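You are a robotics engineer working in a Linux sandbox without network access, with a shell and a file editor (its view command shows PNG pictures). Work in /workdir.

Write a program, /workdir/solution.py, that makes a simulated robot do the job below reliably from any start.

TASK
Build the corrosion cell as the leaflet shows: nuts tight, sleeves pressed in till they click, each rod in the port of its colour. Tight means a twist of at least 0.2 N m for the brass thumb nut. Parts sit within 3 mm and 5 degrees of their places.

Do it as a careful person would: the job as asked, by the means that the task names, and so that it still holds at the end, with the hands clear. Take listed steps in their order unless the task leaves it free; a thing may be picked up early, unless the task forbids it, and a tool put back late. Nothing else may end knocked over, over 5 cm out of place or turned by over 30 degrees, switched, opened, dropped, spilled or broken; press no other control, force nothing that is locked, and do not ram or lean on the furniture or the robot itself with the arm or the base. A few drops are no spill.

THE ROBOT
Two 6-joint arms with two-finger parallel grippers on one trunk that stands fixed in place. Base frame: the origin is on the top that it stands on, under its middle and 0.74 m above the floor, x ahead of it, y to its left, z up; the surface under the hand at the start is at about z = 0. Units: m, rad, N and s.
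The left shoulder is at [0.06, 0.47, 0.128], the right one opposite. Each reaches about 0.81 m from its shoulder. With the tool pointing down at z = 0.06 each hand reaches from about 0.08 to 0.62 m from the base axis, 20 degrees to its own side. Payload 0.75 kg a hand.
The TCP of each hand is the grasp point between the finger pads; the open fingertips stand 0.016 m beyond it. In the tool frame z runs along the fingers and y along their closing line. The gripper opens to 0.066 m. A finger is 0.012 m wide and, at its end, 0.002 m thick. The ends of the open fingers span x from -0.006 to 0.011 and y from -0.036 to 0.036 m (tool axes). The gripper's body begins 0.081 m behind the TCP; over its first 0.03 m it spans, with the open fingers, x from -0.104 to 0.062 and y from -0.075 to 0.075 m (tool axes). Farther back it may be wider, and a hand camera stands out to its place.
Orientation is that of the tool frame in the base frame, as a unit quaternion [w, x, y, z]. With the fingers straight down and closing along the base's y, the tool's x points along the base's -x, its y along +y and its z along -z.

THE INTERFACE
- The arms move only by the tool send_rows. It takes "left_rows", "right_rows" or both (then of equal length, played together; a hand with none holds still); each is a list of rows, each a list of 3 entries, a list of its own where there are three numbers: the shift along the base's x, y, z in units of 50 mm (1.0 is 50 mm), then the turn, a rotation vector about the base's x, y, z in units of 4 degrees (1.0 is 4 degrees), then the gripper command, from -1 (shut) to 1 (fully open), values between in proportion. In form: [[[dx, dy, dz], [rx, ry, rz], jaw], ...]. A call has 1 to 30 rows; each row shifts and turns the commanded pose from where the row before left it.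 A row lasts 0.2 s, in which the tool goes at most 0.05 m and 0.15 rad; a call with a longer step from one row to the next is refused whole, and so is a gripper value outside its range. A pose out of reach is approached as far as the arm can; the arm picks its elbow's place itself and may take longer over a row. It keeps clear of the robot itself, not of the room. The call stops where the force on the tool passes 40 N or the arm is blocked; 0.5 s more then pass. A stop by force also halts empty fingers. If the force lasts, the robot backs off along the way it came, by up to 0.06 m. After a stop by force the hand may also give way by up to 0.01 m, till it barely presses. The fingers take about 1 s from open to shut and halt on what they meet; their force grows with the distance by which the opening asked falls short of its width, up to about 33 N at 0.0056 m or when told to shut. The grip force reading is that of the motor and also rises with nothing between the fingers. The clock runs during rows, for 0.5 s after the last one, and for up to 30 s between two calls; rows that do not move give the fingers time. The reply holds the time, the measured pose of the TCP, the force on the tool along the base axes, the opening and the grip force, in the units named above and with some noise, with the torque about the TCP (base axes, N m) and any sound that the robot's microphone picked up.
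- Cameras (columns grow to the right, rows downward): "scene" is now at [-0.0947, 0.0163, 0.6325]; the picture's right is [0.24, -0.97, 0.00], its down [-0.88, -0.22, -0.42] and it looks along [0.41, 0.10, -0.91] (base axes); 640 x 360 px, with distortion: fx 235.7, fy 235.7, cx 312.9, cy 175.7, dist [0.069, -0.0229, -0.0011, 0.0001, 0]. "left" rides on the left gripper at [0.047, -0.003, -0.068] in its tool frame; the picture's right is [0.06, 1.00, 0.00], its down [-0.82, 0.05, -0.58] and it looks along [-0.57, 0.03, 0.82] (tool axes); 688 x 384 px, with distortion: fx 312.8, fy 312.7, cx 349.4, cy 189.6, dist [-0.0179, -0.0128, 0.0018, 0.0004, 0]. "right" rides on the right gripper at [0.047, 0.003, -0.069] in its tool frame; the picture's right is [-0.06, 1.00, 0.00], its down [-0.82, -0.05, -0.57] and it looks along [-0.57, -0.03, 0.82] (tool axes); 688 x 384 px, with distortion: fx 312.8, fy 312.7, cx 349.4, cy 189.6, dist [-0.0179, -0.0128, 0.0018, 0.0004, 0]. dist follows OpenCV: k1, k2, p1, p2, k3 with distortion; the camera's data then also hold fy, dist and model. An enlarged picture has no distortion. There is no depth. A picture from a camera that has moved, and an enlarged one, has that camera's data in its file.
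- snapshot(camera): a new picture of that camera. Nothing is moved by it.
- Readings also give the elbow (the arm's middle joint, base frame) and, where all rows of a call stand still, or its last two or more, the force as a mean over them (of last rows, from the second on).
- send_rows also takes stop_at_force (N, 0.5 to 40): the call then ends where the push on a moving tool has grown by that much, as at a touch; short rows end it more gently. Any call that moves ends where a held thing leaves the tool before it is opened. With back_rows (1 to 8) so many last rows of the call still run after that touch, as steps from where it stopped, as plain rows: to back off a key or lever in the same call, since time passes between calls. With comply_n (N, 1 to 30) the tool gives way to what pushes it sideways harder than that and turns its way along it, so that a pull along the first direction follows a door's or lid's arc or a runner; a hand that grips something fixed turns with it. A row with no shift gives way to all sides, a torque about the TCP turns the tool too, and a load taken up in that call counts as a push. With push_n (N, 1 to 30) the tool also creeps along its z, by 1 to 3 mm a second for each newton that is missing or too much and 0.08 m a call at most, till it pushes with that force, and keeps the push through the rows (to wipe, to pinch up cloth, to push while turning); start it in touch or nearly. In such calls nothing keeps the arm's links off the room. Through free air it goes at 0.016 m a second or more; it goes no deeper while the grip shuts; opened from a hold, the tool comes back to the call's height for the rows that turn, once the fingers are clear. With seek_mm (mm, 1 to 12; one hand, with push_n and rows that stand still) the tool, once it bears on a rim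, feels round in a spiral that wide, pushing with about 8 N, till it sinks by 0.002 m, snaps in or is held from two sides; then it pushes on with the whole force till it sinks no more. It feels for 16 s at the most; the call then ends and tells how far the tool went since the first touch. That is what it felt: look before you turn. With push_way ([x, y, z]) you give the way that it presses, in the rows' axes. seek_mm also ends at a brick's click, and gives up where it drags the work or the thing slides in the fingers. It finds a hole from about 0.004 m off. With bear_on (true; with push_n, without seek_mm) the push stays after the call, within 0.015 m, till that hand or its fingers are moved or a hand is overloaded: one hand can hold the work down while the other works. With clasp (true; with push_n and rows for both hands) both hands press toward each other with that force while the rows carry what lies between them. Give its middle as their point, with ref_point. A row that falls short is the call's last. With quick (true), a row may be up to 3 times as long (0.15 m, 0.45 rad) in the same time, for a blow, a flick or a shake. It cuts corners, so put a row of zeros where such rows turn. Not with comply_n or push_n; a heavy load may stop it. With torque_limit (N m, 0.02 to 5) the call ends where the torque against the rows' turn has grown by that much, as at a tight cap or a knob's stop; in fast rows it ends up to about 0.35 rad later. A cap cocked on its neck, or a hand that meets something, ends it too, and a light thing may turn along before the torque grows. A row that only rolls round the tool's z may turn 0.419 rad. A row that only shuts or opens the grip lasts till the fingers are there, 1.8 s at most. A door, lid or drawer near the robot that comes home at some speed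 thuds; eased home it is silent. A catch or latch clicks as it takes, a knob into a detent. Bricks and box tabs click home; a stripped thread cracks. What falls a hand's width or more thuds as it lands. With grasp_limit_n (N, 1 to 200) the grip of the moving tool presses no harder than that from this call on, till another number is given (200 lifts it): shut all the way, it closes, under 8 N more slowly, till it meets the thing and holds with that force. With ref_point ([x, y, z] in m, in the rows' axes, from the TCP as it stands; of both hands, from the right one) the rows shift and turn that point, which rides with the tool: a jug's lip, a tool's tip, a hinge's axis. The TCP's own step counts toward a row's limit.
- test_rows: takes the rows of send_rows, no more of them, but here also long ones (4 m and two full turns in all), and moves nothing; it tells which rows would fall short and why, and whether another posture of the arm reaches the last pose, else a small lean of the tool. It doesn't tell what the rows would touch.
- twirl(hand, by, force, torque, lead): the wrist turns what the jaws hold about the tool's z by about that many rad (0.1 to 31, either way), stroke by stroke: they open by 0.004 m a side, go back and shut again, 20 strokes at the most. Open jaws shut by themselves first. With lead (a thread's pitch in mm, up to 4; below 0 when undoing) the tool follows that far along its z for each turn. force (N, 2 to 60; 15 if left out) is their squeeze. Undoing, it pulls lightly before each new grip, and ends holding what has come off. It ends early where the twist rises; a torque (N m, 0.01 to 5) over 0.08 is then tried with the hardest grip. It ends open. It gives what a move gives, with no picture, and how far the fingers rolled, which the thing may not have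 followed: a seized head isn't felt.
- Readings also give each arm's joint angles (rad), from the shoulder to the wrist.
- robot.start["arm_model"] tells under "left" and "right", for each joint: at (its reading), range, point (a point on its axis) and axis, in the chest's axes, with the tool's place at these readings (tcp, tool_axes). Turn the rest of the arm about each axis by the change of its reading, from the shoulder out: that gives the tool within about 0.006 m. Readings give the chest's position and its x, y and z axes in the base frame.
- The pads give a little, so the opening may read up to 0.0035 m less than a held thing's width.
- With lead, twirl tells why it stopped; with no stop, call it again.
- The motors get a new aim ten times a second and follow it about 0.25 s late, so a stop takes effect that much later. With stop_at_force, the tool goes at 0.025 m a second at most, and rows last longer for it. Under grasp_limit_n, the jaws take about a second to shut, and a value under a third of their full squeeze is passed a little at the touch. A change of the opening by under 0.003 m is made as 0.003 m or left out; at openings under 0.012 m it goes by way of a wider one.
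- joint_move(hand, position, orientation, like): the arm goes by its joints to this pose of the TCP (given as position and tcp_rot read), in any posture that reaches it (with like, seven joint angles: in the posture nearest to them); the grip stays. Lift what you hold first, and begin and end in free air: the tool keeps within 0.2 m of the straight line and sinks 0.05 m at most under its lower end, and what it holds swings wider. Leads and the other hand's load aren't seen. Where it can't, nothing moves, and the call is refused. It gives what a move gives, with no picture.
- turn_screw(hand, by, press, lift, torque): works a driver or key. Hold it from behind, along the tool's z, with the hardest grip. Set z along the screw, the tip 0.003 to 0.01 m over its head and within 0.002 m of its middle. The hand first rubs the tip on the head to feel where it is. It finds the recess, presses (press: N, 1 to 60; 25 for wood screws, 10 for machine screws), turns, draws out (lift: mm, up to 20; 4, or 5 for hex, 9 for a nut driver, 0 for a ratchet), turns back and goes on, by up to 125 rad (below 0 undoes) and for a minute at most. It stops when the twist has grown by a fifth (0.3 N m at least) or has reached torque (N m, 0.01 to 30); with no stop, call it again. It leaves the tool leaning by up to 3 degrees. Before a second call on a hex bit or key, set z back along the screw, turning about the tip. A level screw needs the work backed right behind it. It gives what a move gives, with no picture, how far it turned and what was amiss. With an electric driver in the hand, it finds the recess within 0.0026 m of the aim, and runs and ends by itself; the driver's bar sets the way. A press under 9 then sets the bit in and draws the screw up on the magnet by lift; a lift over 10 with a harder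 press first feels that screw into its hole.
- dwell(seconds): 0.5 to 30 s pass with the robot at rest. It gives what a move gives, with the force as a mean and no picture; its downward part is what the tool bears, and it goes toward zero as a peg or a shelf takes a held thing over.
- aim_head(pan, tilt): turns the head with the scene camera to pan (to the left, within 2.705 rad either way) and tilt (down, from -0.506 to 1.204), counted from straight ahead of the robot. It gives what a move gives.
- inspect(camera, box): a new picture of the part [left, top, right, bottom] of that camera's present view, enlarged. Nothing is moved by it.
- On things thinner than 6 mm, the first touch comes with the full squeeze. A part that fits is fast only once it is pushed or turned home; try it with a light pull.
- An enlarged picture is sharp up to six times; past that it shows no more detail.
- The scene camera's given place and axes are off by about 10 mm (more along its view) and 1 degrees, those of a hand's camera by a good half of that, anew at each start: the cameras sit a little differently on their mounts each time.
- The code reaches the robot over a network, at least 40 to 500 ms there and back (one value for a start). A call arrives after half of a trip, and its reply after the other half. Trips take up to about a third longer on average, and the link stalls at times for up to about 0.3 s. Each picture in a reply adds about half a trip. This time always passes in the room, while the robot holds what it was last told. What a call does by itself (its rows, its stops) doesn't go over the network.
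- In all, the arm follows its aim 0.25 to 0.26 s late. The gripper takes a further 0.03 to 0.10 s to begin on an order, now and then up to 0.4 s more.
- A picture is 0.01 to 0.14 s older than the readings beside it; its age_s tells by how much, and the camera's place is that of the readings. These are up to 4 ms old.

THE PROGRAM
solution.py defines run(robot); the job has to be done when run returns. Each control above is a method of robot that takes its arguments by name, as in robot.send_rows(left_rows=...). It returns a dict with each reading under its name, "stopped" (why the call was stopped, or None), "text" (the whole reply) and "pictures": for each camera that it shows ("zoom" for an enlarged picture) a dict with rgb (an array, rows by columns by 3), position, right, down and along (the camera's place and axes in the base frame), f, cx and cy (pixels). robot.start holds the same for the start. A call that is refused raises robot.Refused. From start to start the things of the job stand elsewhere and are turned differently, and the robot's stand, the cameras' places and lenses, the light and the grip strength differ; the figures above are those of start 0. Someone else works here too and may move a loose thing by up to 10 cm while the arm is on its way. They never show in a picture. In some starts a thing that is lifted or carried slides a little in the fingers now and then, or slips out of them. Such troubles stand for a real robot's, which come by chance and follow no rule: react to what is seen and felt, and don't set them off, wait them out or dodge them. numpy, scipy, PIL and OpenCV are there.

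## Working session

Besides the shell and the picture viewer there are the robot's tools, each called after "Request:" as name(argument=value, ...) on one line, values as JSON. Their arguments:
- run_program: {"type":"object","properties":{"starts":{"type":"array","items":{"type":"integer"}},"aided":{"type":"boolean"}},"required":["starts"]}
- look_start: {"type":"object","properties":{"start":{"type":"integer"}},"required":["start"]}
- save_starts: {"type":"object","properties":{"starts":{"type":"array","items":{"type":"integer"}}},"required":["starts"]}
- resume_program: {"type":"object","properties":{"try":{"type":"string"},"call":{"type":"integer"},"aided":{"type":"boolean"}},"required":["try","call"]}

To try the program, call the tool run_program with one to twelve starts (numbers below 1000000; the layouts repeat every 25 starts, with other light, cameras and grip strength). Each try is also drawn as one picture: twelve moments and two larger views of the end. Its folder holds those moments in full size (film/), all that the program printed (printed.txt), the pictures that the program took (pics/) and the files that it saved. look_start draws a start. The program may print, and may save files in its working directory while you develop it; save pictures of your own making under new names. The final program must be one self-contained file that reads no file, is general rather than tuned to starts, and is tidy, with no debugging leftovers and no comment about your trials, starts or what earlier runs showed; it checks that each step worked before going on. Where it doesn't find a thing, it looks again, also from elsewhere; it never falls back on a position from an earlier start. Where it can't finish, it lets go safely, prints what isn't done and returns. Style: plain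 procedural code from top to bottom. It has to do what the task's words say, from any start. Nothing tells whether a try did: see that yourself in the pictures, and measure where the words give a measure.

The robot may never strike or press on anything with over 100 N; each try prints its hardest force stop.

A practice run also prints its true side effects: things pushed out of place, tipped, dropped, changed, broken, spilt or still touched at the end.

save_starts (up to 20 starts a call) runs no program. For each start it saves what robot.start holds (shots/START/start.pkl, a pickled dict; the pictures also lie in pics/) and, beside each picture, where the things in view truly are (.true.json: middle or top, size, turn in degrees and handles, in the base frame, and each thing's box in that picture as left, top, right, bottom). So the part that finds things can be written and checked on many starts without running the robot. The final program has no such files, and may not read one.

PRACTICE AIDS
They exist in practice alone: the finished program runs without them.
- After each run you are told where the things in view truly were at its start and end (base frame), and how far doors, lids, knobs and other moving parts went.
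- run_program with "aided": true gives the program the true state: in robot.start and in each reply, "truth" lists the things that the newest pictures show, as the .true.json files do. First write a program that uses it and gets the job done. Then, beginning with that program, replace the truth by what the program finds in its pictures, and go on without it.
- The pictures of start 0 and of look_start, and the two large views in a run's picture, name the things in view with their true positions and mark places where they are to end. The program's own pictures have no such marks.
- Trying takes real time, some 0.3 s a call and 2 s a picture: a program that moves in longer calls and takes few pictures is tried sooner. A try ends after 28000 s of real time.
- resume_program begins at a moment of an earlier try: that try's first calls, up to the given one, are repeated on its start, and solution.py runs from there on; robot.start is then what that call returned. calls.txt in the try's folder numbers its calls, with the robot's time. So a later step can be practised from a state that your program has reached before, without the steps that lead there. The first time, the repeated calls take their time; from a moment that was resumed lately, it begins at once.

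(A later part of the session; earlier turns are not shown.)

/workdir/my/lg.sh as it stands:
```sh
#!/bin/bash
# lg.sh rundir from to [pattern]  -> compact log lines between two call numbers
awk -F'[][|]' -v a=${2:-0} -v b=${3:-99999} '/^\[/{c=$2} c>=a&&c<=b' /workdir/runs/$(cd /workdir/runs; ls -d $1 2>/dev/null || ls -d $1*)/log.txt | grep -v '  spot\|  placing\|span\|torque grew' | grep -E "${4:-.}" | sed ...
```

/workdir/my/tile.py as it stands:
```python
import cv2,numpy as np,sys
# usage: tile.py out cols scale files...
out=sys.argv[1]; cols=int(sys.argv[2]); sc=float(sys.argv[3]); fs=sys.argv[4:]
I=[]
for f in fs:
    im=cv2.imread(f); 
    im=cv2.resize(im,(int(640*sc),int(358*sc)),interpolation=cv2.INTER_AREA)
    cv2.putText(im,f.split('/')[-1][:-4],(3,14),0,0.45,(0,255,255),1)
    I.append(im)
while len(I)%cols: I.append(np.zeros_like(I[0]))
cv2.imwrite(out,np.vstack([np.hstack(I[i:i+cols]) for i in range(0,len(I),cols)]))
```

```bash
cd /workdir && W=220 my/lg.sh 038_start28 0 400 '.' | grep -v 'line_up\|any way' | head -120
```

```text
0 DROP PLAN {8: 'lift', 1: 0.6156868084099881}
0 STEP clear_the_view [] 
8 STEP calibrate_all [] 
18 scene view #1
18 range -0.015
18 rods [0.88 0.89 0.89 0.87 0.89 0.85]
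25 sight right #2 (222.0 13.7 -1.1 | -3.7 0.7 174.0) 0.88 T 201 11 z 0..120 84.0
28 sight right #3 (188.7 17.3 0.1 | 0.4 0.2 175.0) 0.85 T 201 11 z 0..120 84.0
31 sight right #4 (191.1 18.5 0.4 | 0 0.1 175.0) 0.86 T 201 11 z 0..120 84.0
34 sight right #5 (190.8 18.1 -0.1 | 0 0.1 175.0) 0.88 T 201 11 z 0..120 84.0
37 sight right #6 (190.8 18.3 -0.1 | 0 0.0 175.1) 0.90 T 201 11 z 0..120 84.0
37 calibrated right [0.17 0.06 0.23 0.05 0.07] offsets [ 0. -5.2 4.32 67.22 2.68 -1.15] base (0.0 0 0.0 | 0 0.0 0.0)
45 sight left #7 (197.8 4.0 0.5 | -0.3 0.6 171.4) 0.92 T 201 11 z 0..120 84.0
48 sight left #8 (199.8 11.5 0.1 | -0.1 -0.7 171.4) 0.95 T 201 11 z 0..120 84.0
51 sight left #9 (198.3 9.7 0.8 | -0.1 -0.1 173.5) 0.95 T 201 11 z 0..120 84.0
54 sight left #10 (198.0 10.7 0.4 | 0.1 0 173.9) 0.89 T 201 11 z 0..120 84.0
57 sight left #11 (198.3 10.4 0.4 | -0.2 -0.1 173.8) 0.93 T 201 11 z 0..120 84.0
57 calibrated left [0.27 0.27 0.15 0.23 0.34] offsets [ 0. -4.33 7.51 -0.41 2.36 -43.36] base (-6.9 4.2 0 | 0 0.0 1.1)
69 scene view #12
69 eye [-10.71 38.63 0.06 31.45 8.22 30.25] misfit 9.96
69 rods [0.87 0.88 0.88 0.86 0.89 0.84]
69 stock 
 leaflet (458.0 0 0.0 | 0 0.0 -4.0) 
 rack (330.0 -294.0 0 | 0 0.0 -4.0) 
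 stand (190.8 18.4 0 | 0 0.0 175.1) T 201 11 z 0..120 84.0 
 jar (195.4 175.1 0 | 0 0.0 0.0) T 195 169 z 0..82 -81.0 
 gasket (364.2 76.2 0 | 0 0.0 -0.0) T 365 76 z 0..11 80.0 
 lid (465.9 364.8 0 | 0 0.0 -160.1) T 446 364 z 0..28 111.0 
 nut (226.9 -134.5 0 | 0 0.0 0.0) T 241 -142 z 0..15 -91.0 
 nut (40.6 -134.4 0 | 0 0.0 0.0) T 55 -152 z 0..15 -156.0 
 nut (404.3 -312.7 0 | 0 0.0 -0.0) T 424 -313 z 0..15 -32.0 
 sleeve (354.3 -115.1 0 | 0 0.0 -0.0) T 366 -116 z 0..23 -125.0 
 sleeve (154.4 -359.4 0 | 0 0.0 -0.0) T 184 -309 z 0..23 141.0 
 sleeve (161.0 -294.5 0 | 0 0.0 0.0) T 184 -309 z 0..23 141.0 
 sleeve (149.3 -105.5 0 | 0 0.0 0.0) 
 sleeve (223.2 -267.7 0 | 0 0.0 0.0) T 184 -309 z 0..23 141.0 
 sleeve (97.7 -265.8 0 | 0 0.0 0.0) T 119 -283 z 0..23 152.0 
 green rod (328.4 -316.9 6.0 | 0 0.0 0.0) T 357 -321 z 6..147 -92.0 
 red rod (338.0 -179.3 6.0 | 0 0.0 0.0) T 360 -183 z 6..129 -91.0 
 red rod (325.2 -362.8 6.0 | 0 0.0 0.0) T 356 -367 z 6..129 -91.0 
 yellow rod (334.8 -225.2 6.0 | 0 0.0 0.0) T 360 -183 z 6..129 -91.0 
 blue rod (331.6 -271.1 6.0 | 0 0.0 0.0) T 358 -275 z 6..129 -91.0 
 purple rod (322.0 -408.7 6.0 | 0 0.0 0.0) T 356 -367 z 6..129 -91.0
69 STEP install_next ['jar'] 
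69 PLAN jar left [290. 0.] 0.7263722240422624
71 measure jar #13 (182.9 175.8 -1.1 | -0.1 0.1 0.0) 0.63 T 195 169 z 0..82 -81.0
74 closed in (0.2 1.0 0.2 | 0.1 0 -0.1)
75 measure jar #14 (182.7 176.3 0.3 | 0 0.1 0.0) 0.60 T 195 169 z 0..82 -81.0
76 closed 0.0035 33.1
78 load jar #15 0.57 [ 0.08 0.51 3.18 0.09 -1.12 0. ] (182.9 175.7 35.7 | -0.1 0.9 -0.1) T 194 171 z 38..120 -81.0
80 load jar #16 0.59 [ 0.29 0.12 -0.67 -0.34 0.28 -0.18] (192.2 18.9 139.3 | -0.6 0.1 -89.6) T 203 13 z 139..224 -171.0
81 measure stand #17 (190.7 18.7 0.6 | 0 0.1 175.1) 0.91 T 201 11 z 0..120 84.0
84 load jar #18 0.58 [ 0.02 -0.04 0.05 0.08 0.12 -0.01] (193.4 15.1 26.0 | -0.4 1.2 -89.7) T 204 10 z 26..111 -171.0
89 dipped to -6.7 of -6.4 [-0.66 0.88 -6.72] [-1.2 3.3 -4.5]
89 lowered to -0.3 [-0.66 0.88 -0.32] drift [0. 0. 0.]
94 measure stand #19 (190.7 18.3 -0.1 | 0 0 175.1) 0.92 T 201 11 z 0..120 84.0
95 measure jar #20 (191.4 18.3 6.6 | 0 0.0 -89.9) 0.72 T 201 12 z 9..91 -172.0
95 seated jar [ 0.66 0.01 -2.3 ]
95 STEP install_next ['gasket'] 
95 PLAN gasket left [310. 0.] 2.0777320817173672
97 measure gasket #21 (353.7 86.9 -0.2 | 0 0 -0.0) 0.91 T 365 76 z 0..11 80.0
103 closed in (0.6 1.4 1.6 | 0.1 0 -0.0)
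104 measure gasket #22 (353.6 87.0 0 | 0 -0.1 -0.0) 0.88 T 365 76 z 0..11 80.0
105 closed 0.0107 32.7
107 load gasket #23 0.75 [ 0.4 0.96 1.78 0.85 0.56 -0.18] (354.0 87.0 38.8 | 1.0 0.3 0.3) T 366 76 z 40..51 80.0
109 load gasket #24 0.72 [-0.08 0.01 -0.07 0.01 0.01 0.04] (192.6 17.7 135.4 | 0.2 -0.1 -19.8) T 203 10 z 136..150 60.0
110 measure stand #25 (190.7 18.6 -0.4 | 0 0.0 175.1) 0.87 T 201 11 z 0..120 84.0
113 load gasket #26 0.70 [-0.04 0.01 -0.11 -0. -0.15 0.02] (191.1 18.0 100.4 | -0.3 1.4 -20.0) T 201 11 z 100..116 60.0
114 dipped to -8.2 of -8.0 [-0.93 1.92 -8.22] [ 0.3 -0.8 -1. ]
114 lowered to -0.2 [-0.93 1.92 -0.22] drift [0. 0. 0.]
119 measure stand #27 (190.7 18.3 -0.2 | 0 0.1 175.1) 0.73 T 201 11 z 0..120 84.0
120 measure gasket #28 (191.2 19.6 83.0 | 0 0.0 -19.9) 0.93 T 201 12 z 83..94 59.0
120 seated gasket [-0.22 1.27 0.16]
120 STEP install_next ['lid'] 
120 PLAN lid left [330. 0.] 0.8017105583683685
122 measure stand #29 (190.7 18.4 -0.2 | 0 0 175.1) 0.71 T 201 11 z 0..120 84.0
124 measure lid #30 (463.0 354.0 0.7 | 0.1 0 -160.8) 0.17 T 446 364 z 0..28 111.0
124 TROUBLE the lid is not where it was File "solution.py", line 1353, in locate
126 STEP install_next ['lid'] 
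137 scene view #31
137 searching ['lid'] []
137 PLAN lid left [0. 0.] 0.812486783414895
139 measure stand #32 (190.8 17.9 -0.5 | 0 0.1 175.1) 0.72 T 201 11 z 0..120 84.0
141 measure lid #33 (466.5 377.1 0.8 | 0.1 -0.1 -162.5) 0.21 T 446 364 z 0..28 111.0
141 TROUBLE the lid is not where it was File "solution.py", line 1353, in locate
143 STEP install_next ['lid'] 
154 scene view #34
154 searching ['lid'] []
154 PLAN lid left [300. 0.] 0.8133264119233101
156 measure stand #35 (190.8 18.1 -0.2 | 0 0.1 175.1) 0.70 T 201 11 z 0..120 84.0
158 measure lid #36 (462.6 354.3 0.6 | 0.1 0 -160.3) 0.21 T 446 364 z 0..28 111.0
158 TROUBLE the lid is not where it was File "solution.py", line 1353, in locate
160 STEP install_next ['lid'] 
171 scene view #37
171 searching ['lid'] []
171 PLAN lid left [30. 0.] 0.8447426018532825
173 measure stand #38 (190.6 18.1 -0.3 | 0 0 175.1) 0.70 T 201 11 z 0..120 84.0
175 measure lid #39 (452.4 361.0 -0.1 | 0 0 -162.3) 0.11 T 446 364 z 0..28 111.0
175 TROUBLE the lid is not where it was File "solution.py", line 1353, in locate
177 STEP install_next ['lid'] 
188 scene view #40
188 searching ['lid'] []
188 PLAN lid left [270. 0.] 0.8464281226970288
190 measure stand #41 (190.8 18.0 0.1 | 0 0 175.1) 0.72 T 201 11 z 0..120 84.0
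192 measure lid #42 (463.0 353.4 0.3 | 0.1 0 -161.9) 0.19 T 446 364 z 0..28 111.0
192 TROUBLE the lid is not where it was File "solution.py", line 1353, in locate
194 STEP install_next ['lid'] 
205 scene view #43
205 searching ['lid'] []
205 PLAN lid left [60. 0.] 0.8989703061853745
207 measure stand #44 (190.6 18.1 -0.3 | 0 0 175.1) 0.71 T 201 11 z 0..120 84.0
209 measure lid #45 (463.0 354.3 0.2 | 0.1 0 -160.6) 0.15 T 446 364 z 0..28 111.0
209 TROUBLE the lid is not where it was File "solution.py", line 1353, in locate
211 STEP install_next ['lid'] 
222 scene view #46
222 searching ['lid'] []
222 PLAN lid left [240. 0.] 0.9014579933831111
224 measure stand #47 (190.8 18.4 -0.4 | 0 0.1 175.1) 0.70 T 201 11 z 0..120 84.0
226 measure lid #48 (463.1 354.0 0.7 | 0.1 0 -161.4) 0.20 T 446 364 z 0..28 111.0
226 TROUBLE the lid is not where it was File "solution.py", line 1353, in locate
```

```bash
cd /workdir && W=200 my/lg.sh 038_start34 0 9999 'TROUBLE|DROP|RESCUE|STEP|route|   >|searching' | grep -v 'heard a (thud|snap)' | cut -c1-200 | tail -75
```

```text
253 TROUBLE the left arm was stopped on its way: stopped in row 5 (left hand): the held thing left the tool; the commanded pose is now the measured one File "solution.py", line 741, in play_freely
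255 STEP install_next ['nut'] 
268 searching ['nut'] [[333.96 64.77 7. ]]
286 PLAN RESCUE nut (337.1 61.2 0.5 | -10.2 14.2 134.4) 1.7706408464653332 ('left', array([310., -20.]), '(240.0 150.0 0 | 0 0.0 0.0)')
288 TROUBLE the nut does not lie as it seemed to File "solution.py", line 1346, in check_lie
290 STEP install_next ['nut'] 
290 PLAN RESCUE nut (332.4 67.4 -0.3 | 5.6 -6.8 -45.2) 1.7528159910318357 ('right', array([310., -25.]), '(120.0 -210.0 0 | 0 0.0 0.0)')
333 STEP run_down [] 
370 STEP run_down [] 
405 STEP run_down [] 
441 STEP snug_down [] 
461 STEP snug_down [] 
478 STEP snug_down [] 
501 STEP tighten [] 
515 STEP tighten [] 
534 STEP tighten [] 
552 STEP install_next ['sleeve'] 
585 > send_rows F [2.5, 11.0, 30.7] w 0.0196 | heard: snap
590 STEP install_next ['sleeve'] 
601 DROP after lift sleeve (299.7 -240.4 40.9 | 0.3 0.1 -0.3)
603 TROUBLE let go on purpose File "solution.py", line 2358, in _drop
605 STEP install_next ['sleeve'] 
617 searching ['sleeve'] [[ -34. -540. 0.]
667 > send_rows F [2.9, 8.3, 25.9] w 0.0196 | heard: snap
672 STEP install_next ['sleeve'] 
697 > send_rows F [1.2, 3.4, 23.5] w 0.0194 | heard: snap
702 STEP install_next ['sleeve'] 
741 > send_rows F [2.9, 6.7, 26.5] w 0.0196 | heard: snap
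746 STEP install_next ['sleeve'] 
774 > send_rows F [0.4, 0.2, 20.2] w 0.0196 | heard: snap
779 STEP install_next ['sleeve'] 
779 PLAN RESCUE sleeve (300.1 -225.3 10.3 | 4.7 57.1 85.3) inf None
779 PLAN RESCUE sleeve (300.1 -225.3 10.3 | 4.7 57.1 85.3) inf None
779 PLAN RESCUE sleeve (300.1 -225.3 10.3 | 4.7 57.1 85.3) inf None
779 PLAN RESCUE sleeve (300.1 -225.3 10.3 | 4.7 57.1 85.3) inf None
779 PLAN RESCUE sleeve (300.1 -225.3 10.3 | 4.7 57.1 85.3) inf None
779 PLAN RESCUE sleeve (300.1 -225.3 10.3 | 4.7 57.1 85.3) inf None
779 TROUBLE no hand can bring the sleeve to its place File "solution.py", line 2019, in install_next
781 STEP install_next ['sleeve'] 
792 searching ['sleeve'] [[ -34. -540. 0.]
817 PLAN RESCUE sleeve (300.0 -225.1 10.2 | 4.8 57.1 85.2) inf None
817 PLAN RESCUE sleeve (300.0 -225.1 10.2 | 4.8 57.1 85.2) inf None
817 PLAN RESCUE sleeve (300.0 -225.1 10.2 | 4.8 57.1 85.2) inf None
817 TROUBLE no hand can bring the sleeve to its place File "solution.py", line 2019, in install_next
819 STEP install_next ['sleeve'] 
830 searching ['sleeve'] [[ 302. -210. 0. ]
845 PLAN RESCUE sleeve (299.5 -225.4 10.8 | 4.7 57.1 85.4) inf None
845 PLAN RESCUE sleeve (299.5 -225.4 10.8 | 4.7 57.1 85.4) inf None
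845 PLAN RESCUE sleeve (299.5 -225.4 10.8 | 4.7 57.1 85.4) inf None
845 TROUBLE no hand can bring the sleeve to its place File "solution.py", line 2019, in install_next
847 STEP install_next ['sleeve'] 
858 searching ['sleeve'] [[ -34. -540. 0.]
884 PLAN RESCUE sleeve (299.7 -225.3 10.9 | 4.9 57.1 85.0) inf None
884 PLAN RESCUE sleeve (299.7 -225.3 10.9 | 4.9 57.1 85.0) inf None
884 PLAN RESCUE sleeve (299.7 -225.3 10.9 | 4.9 57.1 85.0) inf None
884 TROUBLE no hand can bring the sleeve to its place File "solution.py", line 2019, in install_next
886 STEP install_next ['sleeve'] 
897 searching ['sleeve'] [[ -34. -540. 0.]
905 PLAN RESCUE sleeve (8.4 -606.5 7.8 | -57.3 0.3 179.7) 2.3830152520662082 ('right', array([ 0., 45.]), '(120.0 -150.0 0 | 0 0.0 0.0)')
908 TROUBLE the sleeve is not where it was File "solution.py", line 1353, in locate
910 STEP install_next ['sleeve'] 
911 > send_rows F [-1.4, -0.6, 2.9] w 0.0419 | stops so far: 1, the hardest at 54 N / stopped in row 8 (right hand): the force on the tool passed its limit at 54 N (the readings are from after the sto
911 TROUBLE the right arm was stopped on its way: stopped in row 8 (right hand): the force on the tool passed its limit at 54 N (the readings are from after the stop); the commanded pose is now the me
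913 > send_rows F [0.3, -0.3, 3.2] w 0.0551 | stops so far: 2, the hardest at 59 N / stopped in row 4 (right hand): the force on the tool passed its limit at 59 N (the readings are from after the stop
913 TROUBLE the right arm was stopped on its way: stopped in row 4 (right hand): the force on the tool passed its limit at 59 N (the readings are from after the stop); the commanded pose is now the me
913 STEP clear_the_hands [] 
914 > send_rows F [-1.2, -0.3, -1.0] w 0.0531 | stops so far: 3, the hardest at 59 N / stopped in row 5 (right hand): the force on the tool passed its limit at 55 N (the readings are from after the st
914 TROUBLE the right arm was stopped on its way: stopped in row 5 (right hand): the force on the tool passed its limit at 55 N (the readings are from after the stop); the commanded pose is now the me
916 > send_rows F [-0.4, -3.7, -4.2] w 0.061 | stops so far: 4, the hardest at 59 N / stopped in row 4 (right hand): the force on the tool passed its limit at 46 N (the readings are from after the sto
916 TROUBLE the right arm was stopped on its way: stopped in row 4 (right hand): the force on the tool passed its limit at 46 N (the readings are from after the stop); the commanded pose is now the me
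918 > send_rows F [0.4, -1.3, -3.5] w 0.065 | stops so far: 5, the hardest at 59 N / stopped in row 4 (right hand): the force on the tool passed its limit at 46 N (the readings are from after the stop
918 TROUBLE the right arm was stopped on its way: stopped in row 4 (right hand): the force on the tool passed its limit at 46 N (the readings are from after the stop); the commanded pose is now the me
918 STEP free_the_hands [] 
919 > send_rows F [-1.3, -0.4, -0.8] w 0.0655 | stops so far: 6, the hardest at 60 N / stopped in row 5 (right hand): the force on the tool passed its limit at 60 N (the readings are from after the st
919 TROUBLE the right arm was stopped on its way: stopped in row 5 (right hand): the force on the tool passed its limit at 60 N (the readings are from after the stop); the commanded pose is now the me
```

View /workdir/runs/038_start34/film.png

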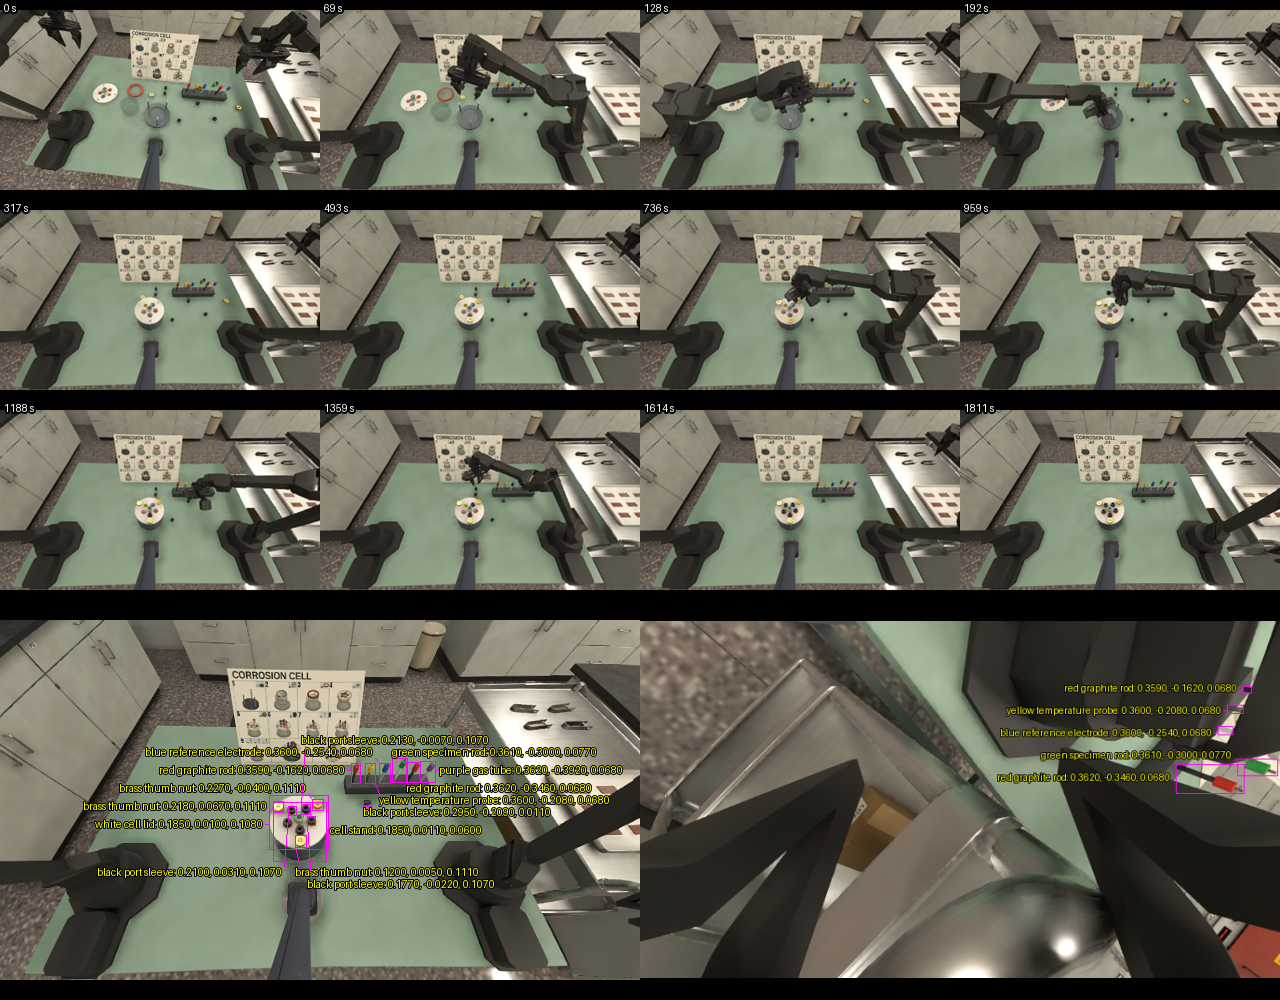

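```bash
cd /workdir && for s in 25 40; do echo == $s; W=190 my/lg.sh 038_start$s 0 9999 'TROUBLE|DROP|RESCUE|searching' | tail -22; done; echo; W=190 my/lg.sh 038_start25 880 930 '.' | grep -v 'line_up' | tail -32
```

```text
== 25
0 DROP PLAN {10: 'lift', 16: 0.13997666683651905}
678 DROP after lift green rod (376.7 -266.4 61.6 | -0.4 0.2 0.1)
680 TROUBLE let go on purpose File "solution.py", line 2358, in _drop
693 searching ['green rod'] [[ 374. -263. 125.]
852 DROP on the way purple rod (369.0 -271.1 105.0 | -0.4 6.6 49.3)
854 TROUBLE let go on purpose File "solution.py", line 2358, in _drop
867 searching ['purple rod'] [[ 388. -160. 15.4]]
871 TROUBLE the purple rod is not where it was File "solution.py", line 1353, in locate
884 searching ['purple rod'] [[ 390. -172. 15.4]]
888 TROUBLE the purple rod is not where it was File "solution.py", line 1353, in locate
901 searching ['purple rod'] [[ 388. -160. 15.4]]
905 TROUBLE the purple rod is not where it was File "solution.py", line 1353, in locate
918 searching ['purple rod'] [[ 388. -160. 15.4]]
922 TROUBLE the purple rod is not where it was File "solution.py", line 1353, in locate
935 searching ['purple rod'] [[ 390. -172. 15.4]]
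939 TROUBLE the purple rod is not where it was File "solution.py", line 1353, in locate
953 searching ['purple rod'] [[ 388. -160. 15.4]]
957 TROUBLE the purple rod is not where it was File "solution.py", line 1353, in locate
== 40
659 TROUBLE the sleeve is not where it was File "solution.py", line 1353, in locate
672 searching ['sleeve'] [[ 146.05 -127.38 13. ]
852 PLAN RESCUE sleeve (446.1 -238.2 46.6 | -11.0 4.6 136.0) 1.8484246891188985 ('right', array([350., -30.]), '(120.0 -120.0 0 | 0 0.0 0.0)')
855 TROUBLE the sleeve is not where it was File "solution.py", line 1353, in locate
868 searching ['sleeve'] [[ 470. -184. 0.]
888 PLAN RESCUE sleeve (446.9 -237.8 47.6 | -12.2 4.4 136.2) 2.144562638656247 ('right', array([180., 25.]), '(120.0 120.0 0 | 0 0.0 0.0)')
891 TROUBLE the sleeve is not where it was File "solution.py", line 1353, in locate
905 searching ['sleeve'] [[ 470. -184. 0.]
927 PLAN RESCUE sleeve (447.0 -239.2 46.4 | -11.9 5.3 136.0) 2.5058171315557978 ('right', array([350., -30.]), '(120.0 -120.0 0 | 0 0.0 0.0)')
930 TROUBLE the sleeve is not where it was File "solution.py", line 1353, in locate
944 searching ['sleeve'] [[ 470. -184. 0.]
966 PLAN RESCUE sleeve (447.2 -238.2 47.0 | -12.2 4.8 136.2) 2.832494942069708 ('right', array([180., 25.]), '(120.0 120.0 0 | 0 0.0 0.0)')
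969 TROUBLE the sleeve is not where it was File "solution.py", line 1353, in locate
983 searching ['sleeve'] [[ 470. -184. 0.]
1004 PLAN RESCUE sleeve (446.0 -238.7 48.2 | -11.7 5.1 136.0) 3.302016765048826 ('right', array([350., -30.]), '(120.0 -120.0 0 | 0 0.0 0.0)')
1007 TROUBLE the sleeve is not where it was File "solution.py", line 1353, in locate
1021 searching ['sleeve'] [[ 470. -184. 0.]
1042 PLAN RESCUE sleeve (446.9 -235.0 49.5 | -13.7 -1.7 -179.7) 3.2980484083594463 ('right', array([180., 30.]), '(120.0 -120.0 0 | 0 0.0 0.0)')
1045 TROUBLE the sleeve is not where it was File "solution.py", line 1353, in locate
1060 searching ['sleeve'] [[ 470. -184. 0.]
1082 PLAN RESCUE sleeve (447.6 -238.8 46.7 | -12.3 5.1 136.1) 3.8319755983253163 ('right', array([350., -30.]), '(120.0 -120.0 0 | 0 0.0 0.0)')
1085 TROUBLE the sleeve is not where it was File "solution.py", line 1353, in locate

884 scene view #180
884 rods [0.]
884 searching ['purple rod'] [[ 390. -172. 15.4]]
886 search view [ 390. -172. 15.4] #181
886 rods [0.46]
886 PLAN purple rod right [80. 15.] 1.1573307681625025
888 measure purple rod #182 (366.6 -180.0 6.0 | -0.5 0.1 0.0) 0.14 
888 TROUBLE the purple rod is not where it was File "solution.py", line 1353, in locate
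890 STEP install_next ['purple rod'] 
901 scene view #183
901 rods [0.]
901 searching ['purple rod'] [[ 388. -160. 15.4]]
903 search view [ 388. -160. 15.4] #184
903 rods [0.49]
903 PLAN purple rod right [110. 15.] 1.1896998750104126
905 measure purple rod #185 (374.1 -181.4 6.0 | 0 0 0.0) 0.20 
905 TROUBLE the purple rod is not where it was File "solution.py", line 1353, in locate
907 STEP install_next ['purple rod'] 
918 scene view #186
918 rods [0.]
918 searching ['purple rod'] [[ 388. -160. 15.4]]
920 search view [ 388. -160. 15.4] #187
920 rods [0.48]
920 PLAN purple rod right [350. 15.] 1.1914890813186232
922 measure purple rod #188 (373.9 -164.8 6.0 | 0 0.2 0.0) 0.13 
922 TROUBLE the purple rod is not where it was File "solution.py", line 1353, in locate
924 STEP install_next ['purple rod'] 
```

```bash
cd /workdir && for s in 30 61; do echo == $s; W=190 my/lg.sh 038_start$s 0 9999 'TROUBLE|DROP|RESCUE|searching| lie .*rod' | head -14; done; for s in 34 41; do echo == $s;  grep -B4 -A1 'held thing left' runs/038_start$s/log.txt | grep -v TROUBLE | cut -c1-200; done
```

```text
== 30
0 DROP PLAN {8: 'lift', 14: 0.4692161041805033}
107 TROUBLE the gasket is not where it was File "solution.py", line 1353, in locate
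120 searching ['gasket'] []
642 DROP after lift sleeve (328.3 -26.6 40.5 | -0.3 0 0.0)
644 TROUBLE let go on purpose File "solution.py", line 2358, in _drop
657 searching ['sleeve'] [[ 298. -84. 0.]
749 PLAN RESCUE sleeve (293.2 -95.8 11.6 | 26.4 50.8 62.5) 1.7260294853667275 ('left', array([240., 50.]), '(300.0 120.0 0 | 0 0.0 0.0)')
899 DROP on the way yellow rod (128.7 2.3 203.0 | 0.6 -0.5 -71.8)
901 TROUBLE let go on purpose File "solution.py", line 2358, in _drop
915 searching ['yellow rod'] [[ 44. 58. 0. ]
918 lie yellow rod #213 [46. 58. 0.] (-24.0 133.8 1.5 | 39.4 -41.1 -45.0) tilt 84 evidence 50 share 0.86 
919 lie yellow rod #214 [38. 68. 0.] (-24.1 134.2 2.0 | 39.5 -41.0 -44.9) tilt 83 evidence 49 share 0.86 
920 lie yellow rod #215 [54. 48. 0.] (-22.7 134.7 5.8 | 38.7 -42.2 -47.6) tilt 87 evidence 56 share 0.93 
920 PLAN RESCUE yellow rod (-22.7 134.7 5.8 | 38.7 -42.2 -47.6) inf None
== 61
0 DROP PLAN {6: 'lift', 15: 0.8730750375227839}
558 DROP after lift sleeve (183.3 -395.6 37.8 | 0 -0.1 0.2)
560 TROUBLE let go on purpose File "solution.py", line 2358, in _drop
573 searching ['sleeve'] [[ 188.79 -396.8 13. ]
836 DROP on the way blue rod (216.1 14.6 155.6 | -0.3 -1.4 -38.1)
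838 TROUBLE let go on purpose File "solution.py", line 2358, in _drop
852 searching ['blue rod'] [[ 40. -54. 0. ]
855 lie blue rod #175 [ 38. -46. 0.] (60.4 -143.9 4.4 | -12.2 55.9 102.2) tilt 88 evidence 29 share 0.74 T 52 -86 z -7..20 -170.0
856 lie blue rod #176 [ 42. -58. 0.] (59.4 -146.4 3.0 | -11.6 55.7 101.4) tilt 83 evidence 32 share 0.76 
857 lie blue rod #177 [ 50. -48. 0.] (59.0 -144.8 4.9 | -11.4 56.1 101.5) tilt 88 evidence 27 share 0.69 T 52 -86 z -7..20 -170.0
858 lie blue rod #178 [ 38. -52. 15.4] (59.3 -151.4 20.6 | -11.5 56.1 101.5) tilt 89 evidence 6 share 0.58 
858 PLAN RESCUE blue rod (59.4 -146.4 3.0 | -11.6 55.7 101.4) inf None
858 PLAN RESCUE blue rod (59.4 -146.4 3.0 | -11.6 55.7 101.4) inf None
858 TROUBLE no hand can bring the blue rod to its place File "solution.py", line 2019, in install_next
== 34
[191|368|619] measure nut #48 (297.7 -489.7 -1.6 | tilt 0.0 0.0 yaw -0.0) 0.81 was (302.4 -487.9 0.0 | tilt 0.0 0.0 yaw -0.0) TRUE 295 -486 z 0..15 yaw 164.0
[194|376|623] closed in (-0.1 -0.4 -0.8 | tilt -0.0 -0.2 yaw 0.0)
[195|376|624] measure nut #49 (297.6 -489.3 -1.8 | tilt 0.1 0.0 yaw -0.0) 0.81 was (297.7 -489.7 -1.6 | tilt 0.0 0.0 yaw -0.0) TRUE 295 -486 z 0..15 yaw 164.0
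[196|378|625] closed 0.0259 33.3
[197|380|627]    > send_rows F [-2.5, 0.5, -0.6] w 0.0 | stopped in row 5 (right hand): the held thing left the tool; the commanded pose is now the measured one
[199|383|629] STEP install_next ['nut'] 
--
[244|467|756] measure nut #67 (332.0 59.0 -0.2 | tilt 0.0 -0.0 yaw 0.0) 0.85 was (331.3 58.7 0.0 | tilt 0.0 0.0 yaw 0.0) TRUE 324 62 z 0..15 yaw -56.0
[250|481|762] closed in (-0.2 1.2 -1.2 | tilt 0.1 0.0 yaw -0.1)
[251|481|763] measure nut #68 (331.9 59.0 -0.6 | tilt 0.1 -0.0 yaw -0.0) 0.84 was (332.0 59.0 -0.2 | tilt 0.0 0.0 yaw 0.0) TRUE 324 62 z 0..15 yaw -56.0
[252|482|764] closed 0.0259 33.1
[253|484|765]    > send_rows F [-3.0, 2.9, -1.1] w 0.0 | stopped in row 5 (left hand): the held thing left the tool; the commanded pose is now the measured one
[255|488|767] STEP install_next ['nut'] 
== 41
[111|232|417] measure gasket #25 (355.8 136.5 -0.4 | tilt -0.0 -0.0 yaw 0.0) 0.91 was (356.8 136.5 0.0 | tilt 0.0 0.0 yaw 0.0) TRUE 344 140 z 0..11 yaw -92.0
[114|237|421] closed in (-0.4 -0.0 -0.4 | tilt -0.3 -0.0 yaw -0.1)
[115|237|422] measure gasket #26 (355.2 136.3 -0.4 | tilt -0.1 -0.1 yaw 0.0) 0.95 was (355.8 136.5 -0.4 | tilt 0.0 0.0 yaw 0.0) TRUE 344 140 z 0..11 yaw -92.0
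[116|239|423] closed 0.0113 32.9
[117|242|425]    > send_rows F [-0.8, 1.7, -0.2] w 0.0 | stopped in row 6 (left hand): the held thing left the tool; the commanded pose is now the measured one
[119|245|427] STEP install_next ['gasket'] 
--
[265|522|785] closed in (0.8 -0.4 -0.2 | tilt 0.1 -0.1 yaw -0.2)
[266|522|786] measure nut #74 (531.4 -360.3 -0.2 | tilt 0.0 -0.0 yaw -0.0) 0.73 was (531.6 -359.9 -0.1 | tilt 0.0 0.0 yaw -0.0) TRUE 524 -355 z 0..15 yaw 70.0
[267|524|787] closed 0.0259 33.0
[269|526|790] load nut #75 0.80 [ 1.77  0.35  0.15 -0.39  0.98  0.  ] (529.2 -360.1 37.9 | tilt 1.0 -0.1 yaw 0.0) TRUE 522 -355 z 38..53 yaw 70.0
[270|530|794]    > send_rows F [3.9, 2.8, 2.7] w 0.0 | stopped in row 10 (right hand): the held thing left the tool; the commanded pose is now the measured one
[272|534|797] STEP install_next ['nut'] 
```

```bash
cd /workdir && W=190 my/lg.sh 038_start40 640 860 '.' | grep -v 'line_up\|any way\|evidence -\|press\|dipped\|lowered\|closed\|load\|seated\|measure lid' | head -60; ls runs/038_start25/dbg | tail -22 | grep jpg | tr '\n' ' '
```

```text
650 regrip [-1.38 -0.23 0.84] 0.026 29.6
651 turned 0.70 of 0.80 {'torque_limit': 0.22} lag 0 torque -0.21 [-1.7 -1.2 0.2] [-0.63 0.26 1.15]
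652 turned 0.38 of 0.45 {'torque_limit': 0.3} lag 0 torque -0.10 [-0.7 -1.4 -1.1] [-0.97 -0.26 1.15]
654 STEP install_next ['sleeve'] 
654 PLAN sleeve right [80. 0.] 2.0692820424053693
659 measure sleeve #141 (131.4 -203.3 0 | 0 0 0.0) 0.00 
659 TROUBLE the sleeve is not where it was File "solution.py", line 1353, in locate
661 STEP install_next ['sleeve'] 
672 scene view #142
672 searching ['sleeve'] [[ 146.05 -127.38 13. ]
 [ 472. -184. 0. ]
 [ 436. -446. 0. ]
 [ -36. -534. 0. ]
 [ 520. 544. 0. ]
 [ 630. 542. 0. ]]
674 search view [ 146.05 -127.38 13. ] #143
675 lie sleeve #144 [ 146. -126. 0.] (145.7 -127.7 0.8 | 0 -0.2 -0.0) tilt 0 evidence 86 share 0.91 
679 lie sleeve #148 [ 422. -178. 42.] (437.1 -174.3 66.2 | -30.7 -2.5 -171.4) tilt 147 evidence 2 share 0.40 
681 PLAN sleeve right [50. 0.] 2.0513285641561088
683 lie sleeve #151 [ 145.73 -127.71 0.85] (145.2 -127.5 0.7 | 0 -0.2 -0.0) tilt 0 evidence 103 share 0.96 
684 measure sleeve #152 (145.2 -127.5 0.8 | 0 -0.1 -0.0) 0.95 
688 measure sleeve #153 (144.9 -127.4 0.6 | -0.1 -0.2 -0.0) 0.97 
715 > send_rows F [6.6, 7.1, 17.6] w 0.02 | heard: snap
720 measure sleeve #159 (367.7 -55.5 95.7 | 0 -0.1 -21.1) 0.91 
720 STEP install_next ['sleeve'] 
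720 PLAN sleeve right [140. 0.] 2.138722695199592
722 lie sleeve #160 [ 336.35 -250.66 0. ] (335.7 -251.1 -0.2 | 0.2 0 0.0) tilt 0 evidence 99 share 0.95 T 334 -248 z 0..23 -8.0
723 measure sleeve #161 (335.7 -251.1 -0.1 | 0.1 0 0.0) 0.94 T 334 -248 z 0..23 -8.0
727 measure sleeve #162 (335.7 -251.0 -0.3 | 0.1 -0.1 -0.0) 0.94 T 334 -248 z 0..23 -8.0
745 > send_rows F [1.5, 2.1, 11.0] w 0.0195 | heard: snap
750 measure sleeve #168 (308.7 -34.5 95.8 | 0 0 -26.1) 0.93 T 305 -32 z 95..118 -34.0
750 STEP install_next ['sleeve'] 
750 PLAN sleeve right [10. 0.] 2.1339781255436776
752 lie sleeve #169 [ 241.2 -185.27 0. ] (240.5 -185.9 0.1 | -0.1 -0.1 -0.0) tilt 0 evidence 117 share 0.95 T 238 -183 z 0..23 -142.0
753 measure sleeve #170 (240.4 -185.9 0.2 | 0 0 -0.0) 0.94 T 238 -183 z 0..23 -142.0
757 measure sleeve #171 (240.3 -185.7 0.1 | -0.1 -0.1 -0.0) 0.95 T 238 -183 z 0..23 -142.0
770 sink [-0.12 0.51 3.17] [1.6 2.7 1.9] 0.0197
777 > send_rows F [-1.4, -2.1, 24.1] w 0.02 | heard: snap
782 measure sleeve #177 (307.7 -73.6 95.7 | 0 -0.1 43.9) 0.96 T 304 -70 z 95..118 -98.0
782 STEP install_next ['sleeve'] 
782 PLAN sleeve right [ 0. -10.] 3.269760527933534
784 lie sleeve #178 [ 493.29 -251.21 0. ] (492.7 -251.6 -0.5 | -0.1 0.2 0.0) tilt 0 evidence 108 share 0.94 T 491 -247 z 0..23 51.0
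785 measure sleeve #179 (492.6 -251.6 -0.4 | 0 0 0.0) 0.94 T 491 -247 z 0..23 51.0
790 measure sleeve #180 (492.5 -251.3 -0.4 | 0 0 0.0) 0.94 T 491 -247 z 0..23 51.0
803 sink [0.41 0.35 2.56] [5.8 9.7 8. ] 0.0197
808 > send_rows F [-3.6, -8.2, 21.9] w 0.0197 | heard: snap
813 measure sleeve #186 (344.2 -86.2 95.5 | 0 0 88.9) 0.93 T 341 -83 z 95..118 139.0
813 STEP install_next ['sleeve'] 
813 PLAN sleeve right [80. 0.] 2.1299435765117103
815 lie sleeve #187 [192.96 48.76 0. ] (191.7 49.0 0.5 | 0 -0.3 -0.0) tilt 0 evidence 105 share 0.91 T 187 51 z 0..23 -78.0
816 measure sleeve #188 (191.7 49.1 1.1 | 0 -0.1 0.0) 0.93 T 187 51 z 0..23 -78.0
821 measure sleeve #189 (191.6 49.4 1.1 | 0 -0.2 0.0) 0.93 T 187 51 z 0..23 -78.0
840 sink [ 0.6 -1.02 3.13] [-5.3 -8.3 -4.9] 0.02
847 > send_rows F [1.6, 3.4, 25.1] w 0.02 | heard: snap
852 measure sleeve #195 (345.5 -23.7 95.5 | 0 -0.1 -31.2) 0.94 T 342 -20 z 95..118 -108.0
852 STEP install_next ['sleeve'] 
852 PLAN sleeve None None inf
852 PLAN RESCUE sleeve (446.1 -238.2 46.6 | -11.0 4.6 136.0) 1.8484246891188985 ('right', array([350., -30.]), '(120.0 -120.0 0 | 0 0.0 0.0)')
855 measure sleeve #197 (454.1 -227.9 46.4 | -9.7 3.8 136.0) 0.20 
855 TROUBLE the sleeve is not where it was File "solution.py", line 1353, in locate
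184_search.jpg 185_rod.jpg 186_scene.jpg 187_search.jpg 188_rod.jpg 189_scene.jpg 190_search.jpg 191_rod.jpg 192_scene.jpg 193_search.jpg 194_rod.jpg 
```

```bash
cd /workdir && W=190 my/lg.sh 038_start40 60 680 'sleeve|DROP|TROUBLE' | head -40; W=190 my/lg.sh 038_start40 856 890 '.' | grep -v 'any way' | head -40
```

```text
 sleeve (136.1 -201.6 0 | 0 0.0 0.0) 
 sleeve (193.0 48.8 0 | 0 0.0 0.0) T 187 51 z 0..23 -78.0 
 sleeve (336.3 -250.7 0 | 0 0.0 0.0) T 334 -248 z 0..23 -8.0 
 sleeve (241.2 -185.3 0 | 0 0.0 -0.0) T 238 -183 z 0..23 -142.0 
 sleeve (493.3 -251.2 0 | 0 0.0 0.0) 
 sleeve False False 
84 searching ['sleeve'] [[ 472. -184. 0.]
87 lie sleeve #17 [ 454. -190. 0.] (456.9 -178.0 0.5 | -12.8 -17.2 -134.3) tilt 22 evidence -23 share 0.27 
88 lie sleeve #18 [ 454. -216. 0.] (456.6 -227.1 1.3 | -12.3 -19.7 -133.8) tilt 24 evidence -16 share 0.40 
89 lie sleeve #19 [ 458. -276. 0.] (442.1 -283.5 10.5 | 55.8 -0.2 -0.2) tilt 77 evidence 5 share 0.60 
90 lie sleeve #20 [ 452. -262. 15.4] (452.9 -279.7 16.5 | -12.6 16.4 134.4) tilt 21 evidence -25 share 0.26 
91 lie sleeve #21 [ 450. -194. 15.4] (453.4 -181.5 16.2 | -12.8 -17.7 -134.2) tilt 22 evidence -17 share 0.28 
92 lie sleeve #22 [ 452. -216. 15.4] (452.9 -227.5 16.7 | -10.9 -19.1 -133.7) tilt 23 evidence -16 share 0.38 
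93 lie sleeve #23 [ 450. -250. 15.4] (454.8 -236.6 16.6 | -14.8 -3.5 -179.2) tilt 15 evidence -1 share 0.58 
94 lie sleeve #24 [ 454. -274. 15.4] (438.5 -281.3 26.1 | 55.7 -0.2 -0.1) tilt 77 evidence 5 share 0.60 
95 lie sleeve #25 [ 446. -260. 42.] (446.7 -277.6 43.2 | -12.8 17.3 134.3) tilt 22 evidence -25 share 0.30 
96 lie sleeve #26 [ 416. -182. 42.] (429.0 -181.1 51.2 | -57.3 -0.1 -179.9) tilt 91 evidence 16 share 0.55 
97 lie sleeve #27 [ 444. -200. 42.] (446.9 -194.4 43.2 | -13.1 -16.3 -134.5) tilt 21 evidence -21 share 0.29 
98 lie sleeve #28 [ 444. -220. 42.] (446.1 -238.3 46.0 | -10.9 4.7 136.0) tilt 12 evidence 22 share 0.84 
99 lie sleeve #29 [ 444. -248. 42.] (446.1 -238.2 46.6 | -11.0 4.6 136.0) tilt 12 evidence 24 share 0.84 
100 lie sleeve #30 [ 430. -218. 104.] (432.2 -213.6 103.6 | -13.2 -11.5 -135.2) tilt 18 evidence -30 share 0.27 
101 lie sleeve #31 [ 434. -252. 104.] (431.7 -250.3 105.1 | -12.9 -15.9 -134.5) tilt 21 evidence -29 share 0.29 
102 lie sleeve #32 [ 416. -200. 104.] (428.0 -199.6 114.0 | -57.3 0.7 179.3) tilt 90 evidence 5 share 0.47 
103 lie sleeve #33 [ 428. -206. 104.] (428.0 -199.6 114.1 | -57.3 0.7 179.3) tilt 90 evidence 10 share 0.50 
160 TROUBLE the gasket sticks above its seat File "solution.py", line 1636, in lower
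311 DROP after lift nut (447.0 -101.3 46.9 | -1.1 -0.4 0.1)
313 TROUBLE let go on purpose File "solution.py", line 2358, in _drop
654 STEP install_next ['sleeve'] 
654 PLAN sleeve right [80. 0.] 2.0692820424053693
658 lie sleeve #140 [ 136.09 -201.6 0. ] (125.8 -196.0 1.5 | 16.7 -16.5 -45.0) tilt 24 evidence -65 share 0.00 
659 measure sleeve #141 (131.4 -203.3 0 | 0 0 0.0) 0.00 
659 TROUBLE the sleeve is not where it was File "solution.py", line 1353, in locate
661 STEP install_next ['sleeve'] 
672 searching ['sleeve'] [[ 146.05 -127.38 13. ]
675 lie sleeve #144 [ 146. -126. 0.] (145.7 -127.7 0.8 | 0 -0.2 -0.0) tilt 0 evidence 86 share 0.91 
676 lie sleeve #145 [ 404. -264. 0.] (416.9 -275.1 24.8 | -24.5 -1.1 -175.3) tilt 155 evidence -19 share 0.38 
677 lie sleeve #146 [ 404. -234. 0.] (416.8 -229.1 24.9 | -27.0 2.0 171.9) tilt 152 evidence -33 share 0.16 
678 lie sleeve #147 [ 398. -178. 42.] (391.9 -167.9 52.3 | 3.2 -57.1 -86.7) tilt 93 evidence -16 share 0.31 
679 lie sleeve #148 [ 422. -178. 42.] (437.1 -174.3 66.2 | -30.7 -2.5 -171.4) tilt 147 evidence 2 share 0.40 
680 lie sleeve #149 [ 410. -176. 42.] (423.6 -192.4 54.0 | -4.2 57.1 94.3) tilt 92 evidence -13 share 0.38 
857 STEP install_next ['sleeve'] 
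868 scene view #198
868 searching ['sleeve'] [[ 470. -184. 0.]
 [ 434. -444. 0.]
 [ -36. -534. 0.]
 [ 520. 544. 0.]]
870 search view [ 470. -184. 0.] #199
871 lie sleeve #200 [ 456. -264. 0.] (457.0 -282.2 1.4 | -13.3 17.5 134.4) tilt 23 evidence -28 share 0.23 
872 lie sleeve #201 [ 456. -280. 0.] (442.5 -288.8 10.3 | 55.6 -0.2 -0.2) tilt 76 evidence 6 share 0.60 
873 lie sleeve #202 [ 454. -190. 0.] (457.5 -177.3 1.0 | -13.2 -19.4 -134.0) tilt 24 evidence -19 share 0.29 
874 lie sleeve #203 [ 456. -212. 0.] (457.4 -222.4 1.0 | -13.4 16.8 134.5) tilt 22 evidence -23 share 0.20 
875 lie sleeve #204 [ 452. -264. 15.4] (453.2 -282.4 16.7 | -13.3 16.0 134.6) tilt 21 evidence -26 share 0.26 
876 lie sleeve #205 [ 452. -278. 15.4] (438.5 -282.8 26.3 | 55.6 -0.2 -0.2) tilt 76 evidence 4 share 0.59 
877 lie sleeve #206 [ 450. -194. 15.4] (453.7 -181.7 16.8 | -13.5 -18.5 -134.2) tilt 24 evidence -20 share 0.27 
878 lie sleeve #207 [ 452. -214. 15.4] (453.5 -222.3 16.5 | -13.4 16.6 134.5) tilt 22 evidence -26 share 0.22 
879 lie sleeve #208 [ 448. -252. 15.4] (455.9 -236.6 17.2 | -15.1 -1.7 -179.6) tilt 15 evidence 1 share 0.56 
880 lie sleeve #209 [ 444. -260. 42.] (446.7 -277.4 43.2 | -13.2 16.3 134.5) tilt 21 evidence -27 share 0.27 
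881 lie sleeve #210 [ 416. -182. 42.] (428.8 -181.3 52.2 | -57.3 0 180.0) tilt 91 evidence -3 share 0.47 
882 lie sleeve #211 [ 444. -204. 42.] (446.8 -194.5 44.0 | -13.6 -16.7 -134.5) tilt 22 evidence -17 share 0.29 
883 lie sleeve #212 [ 446. -272. 42.] (431.9 -276.3 52.7 | 55.6 -0.2 -0.2) tilt 76 evidence 5 share 0.59 
884 lie sleeve #213 [ 442. -248. 42.] (446.9 -237.8 47.6 | -12.2 4.4 136.2) tilt 13 evidence 25 share 0.89 
885 lie sleeve #214 [ 444. -218. 42.] (447.7 -231.4 45.5 | -12.5 -13.9 -134.8) tilt 19 evidence 4 share 0.71 
886 lie sleeve #215 [ 430. -254. 104.] (431.2 -269.0 105.3 | -13.3 16.2 134.6) tilt 21 evidence -21 share 0.41 
887 lie sleeve #216 [ 430. -218. 104.] (428.6 -224.2 102.5 | 1.2 -30.2 -89.7) tilt 32 evidence -23 share 0.28 
888 lie sleeve #217 [ 414. -200. 104.] (427.0 -199.4 115.1 | -57.3 0.9 179.1) tilt 90 evidence 11 share 0.50 
888 PLAN sleeve None None inf
888 PLAN RESCUE sleeve (446.9 -237.8 47.6 | -12.2 4.4 136.2) 2.144562638656247 ('right', array([180., 25.]), '(120.0 120.0 0 | 0 0.0 0.0)')
890 lie sleeve #218 [ 444.18 -236.78 47.53] (437.5 -248.4 71.2 | 39.9 -0.1 -0.3) tilt 136 evidence -13 share 0.32 
```

```bash
cd /workdir && ls runs/038_start40/dbg | grep -E '^(015|016|029|198|199|213)_.*jpg'; python3 my/tile.py my/a.png 2 0.75 runs/038_start40/dbg/016_*.jpg runs/038_start40/dbg/029_*.jpg runs/038_start25/dbg/181_*.jpg runs/038_start30/dbg/215_*.jpg; python3 -c "
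import cv2
a=cv2.imread('/workdir/runs/038_start40/dbg/198_scene.jpg'); print(a.shape); cv2.imwrite('/workdir/my/b.png',cv2.resize(a,None,fx=0.8,fy=0.8,interpolation=cv2.INTER_AREA))"
```

```text
015_scene.jpg
016_search.jpg
029_lie_sleeve.jpg
198_scene.jpg
199_search.jpg
213_lie_sleeve.jpg
(968, 2186, 3)
```

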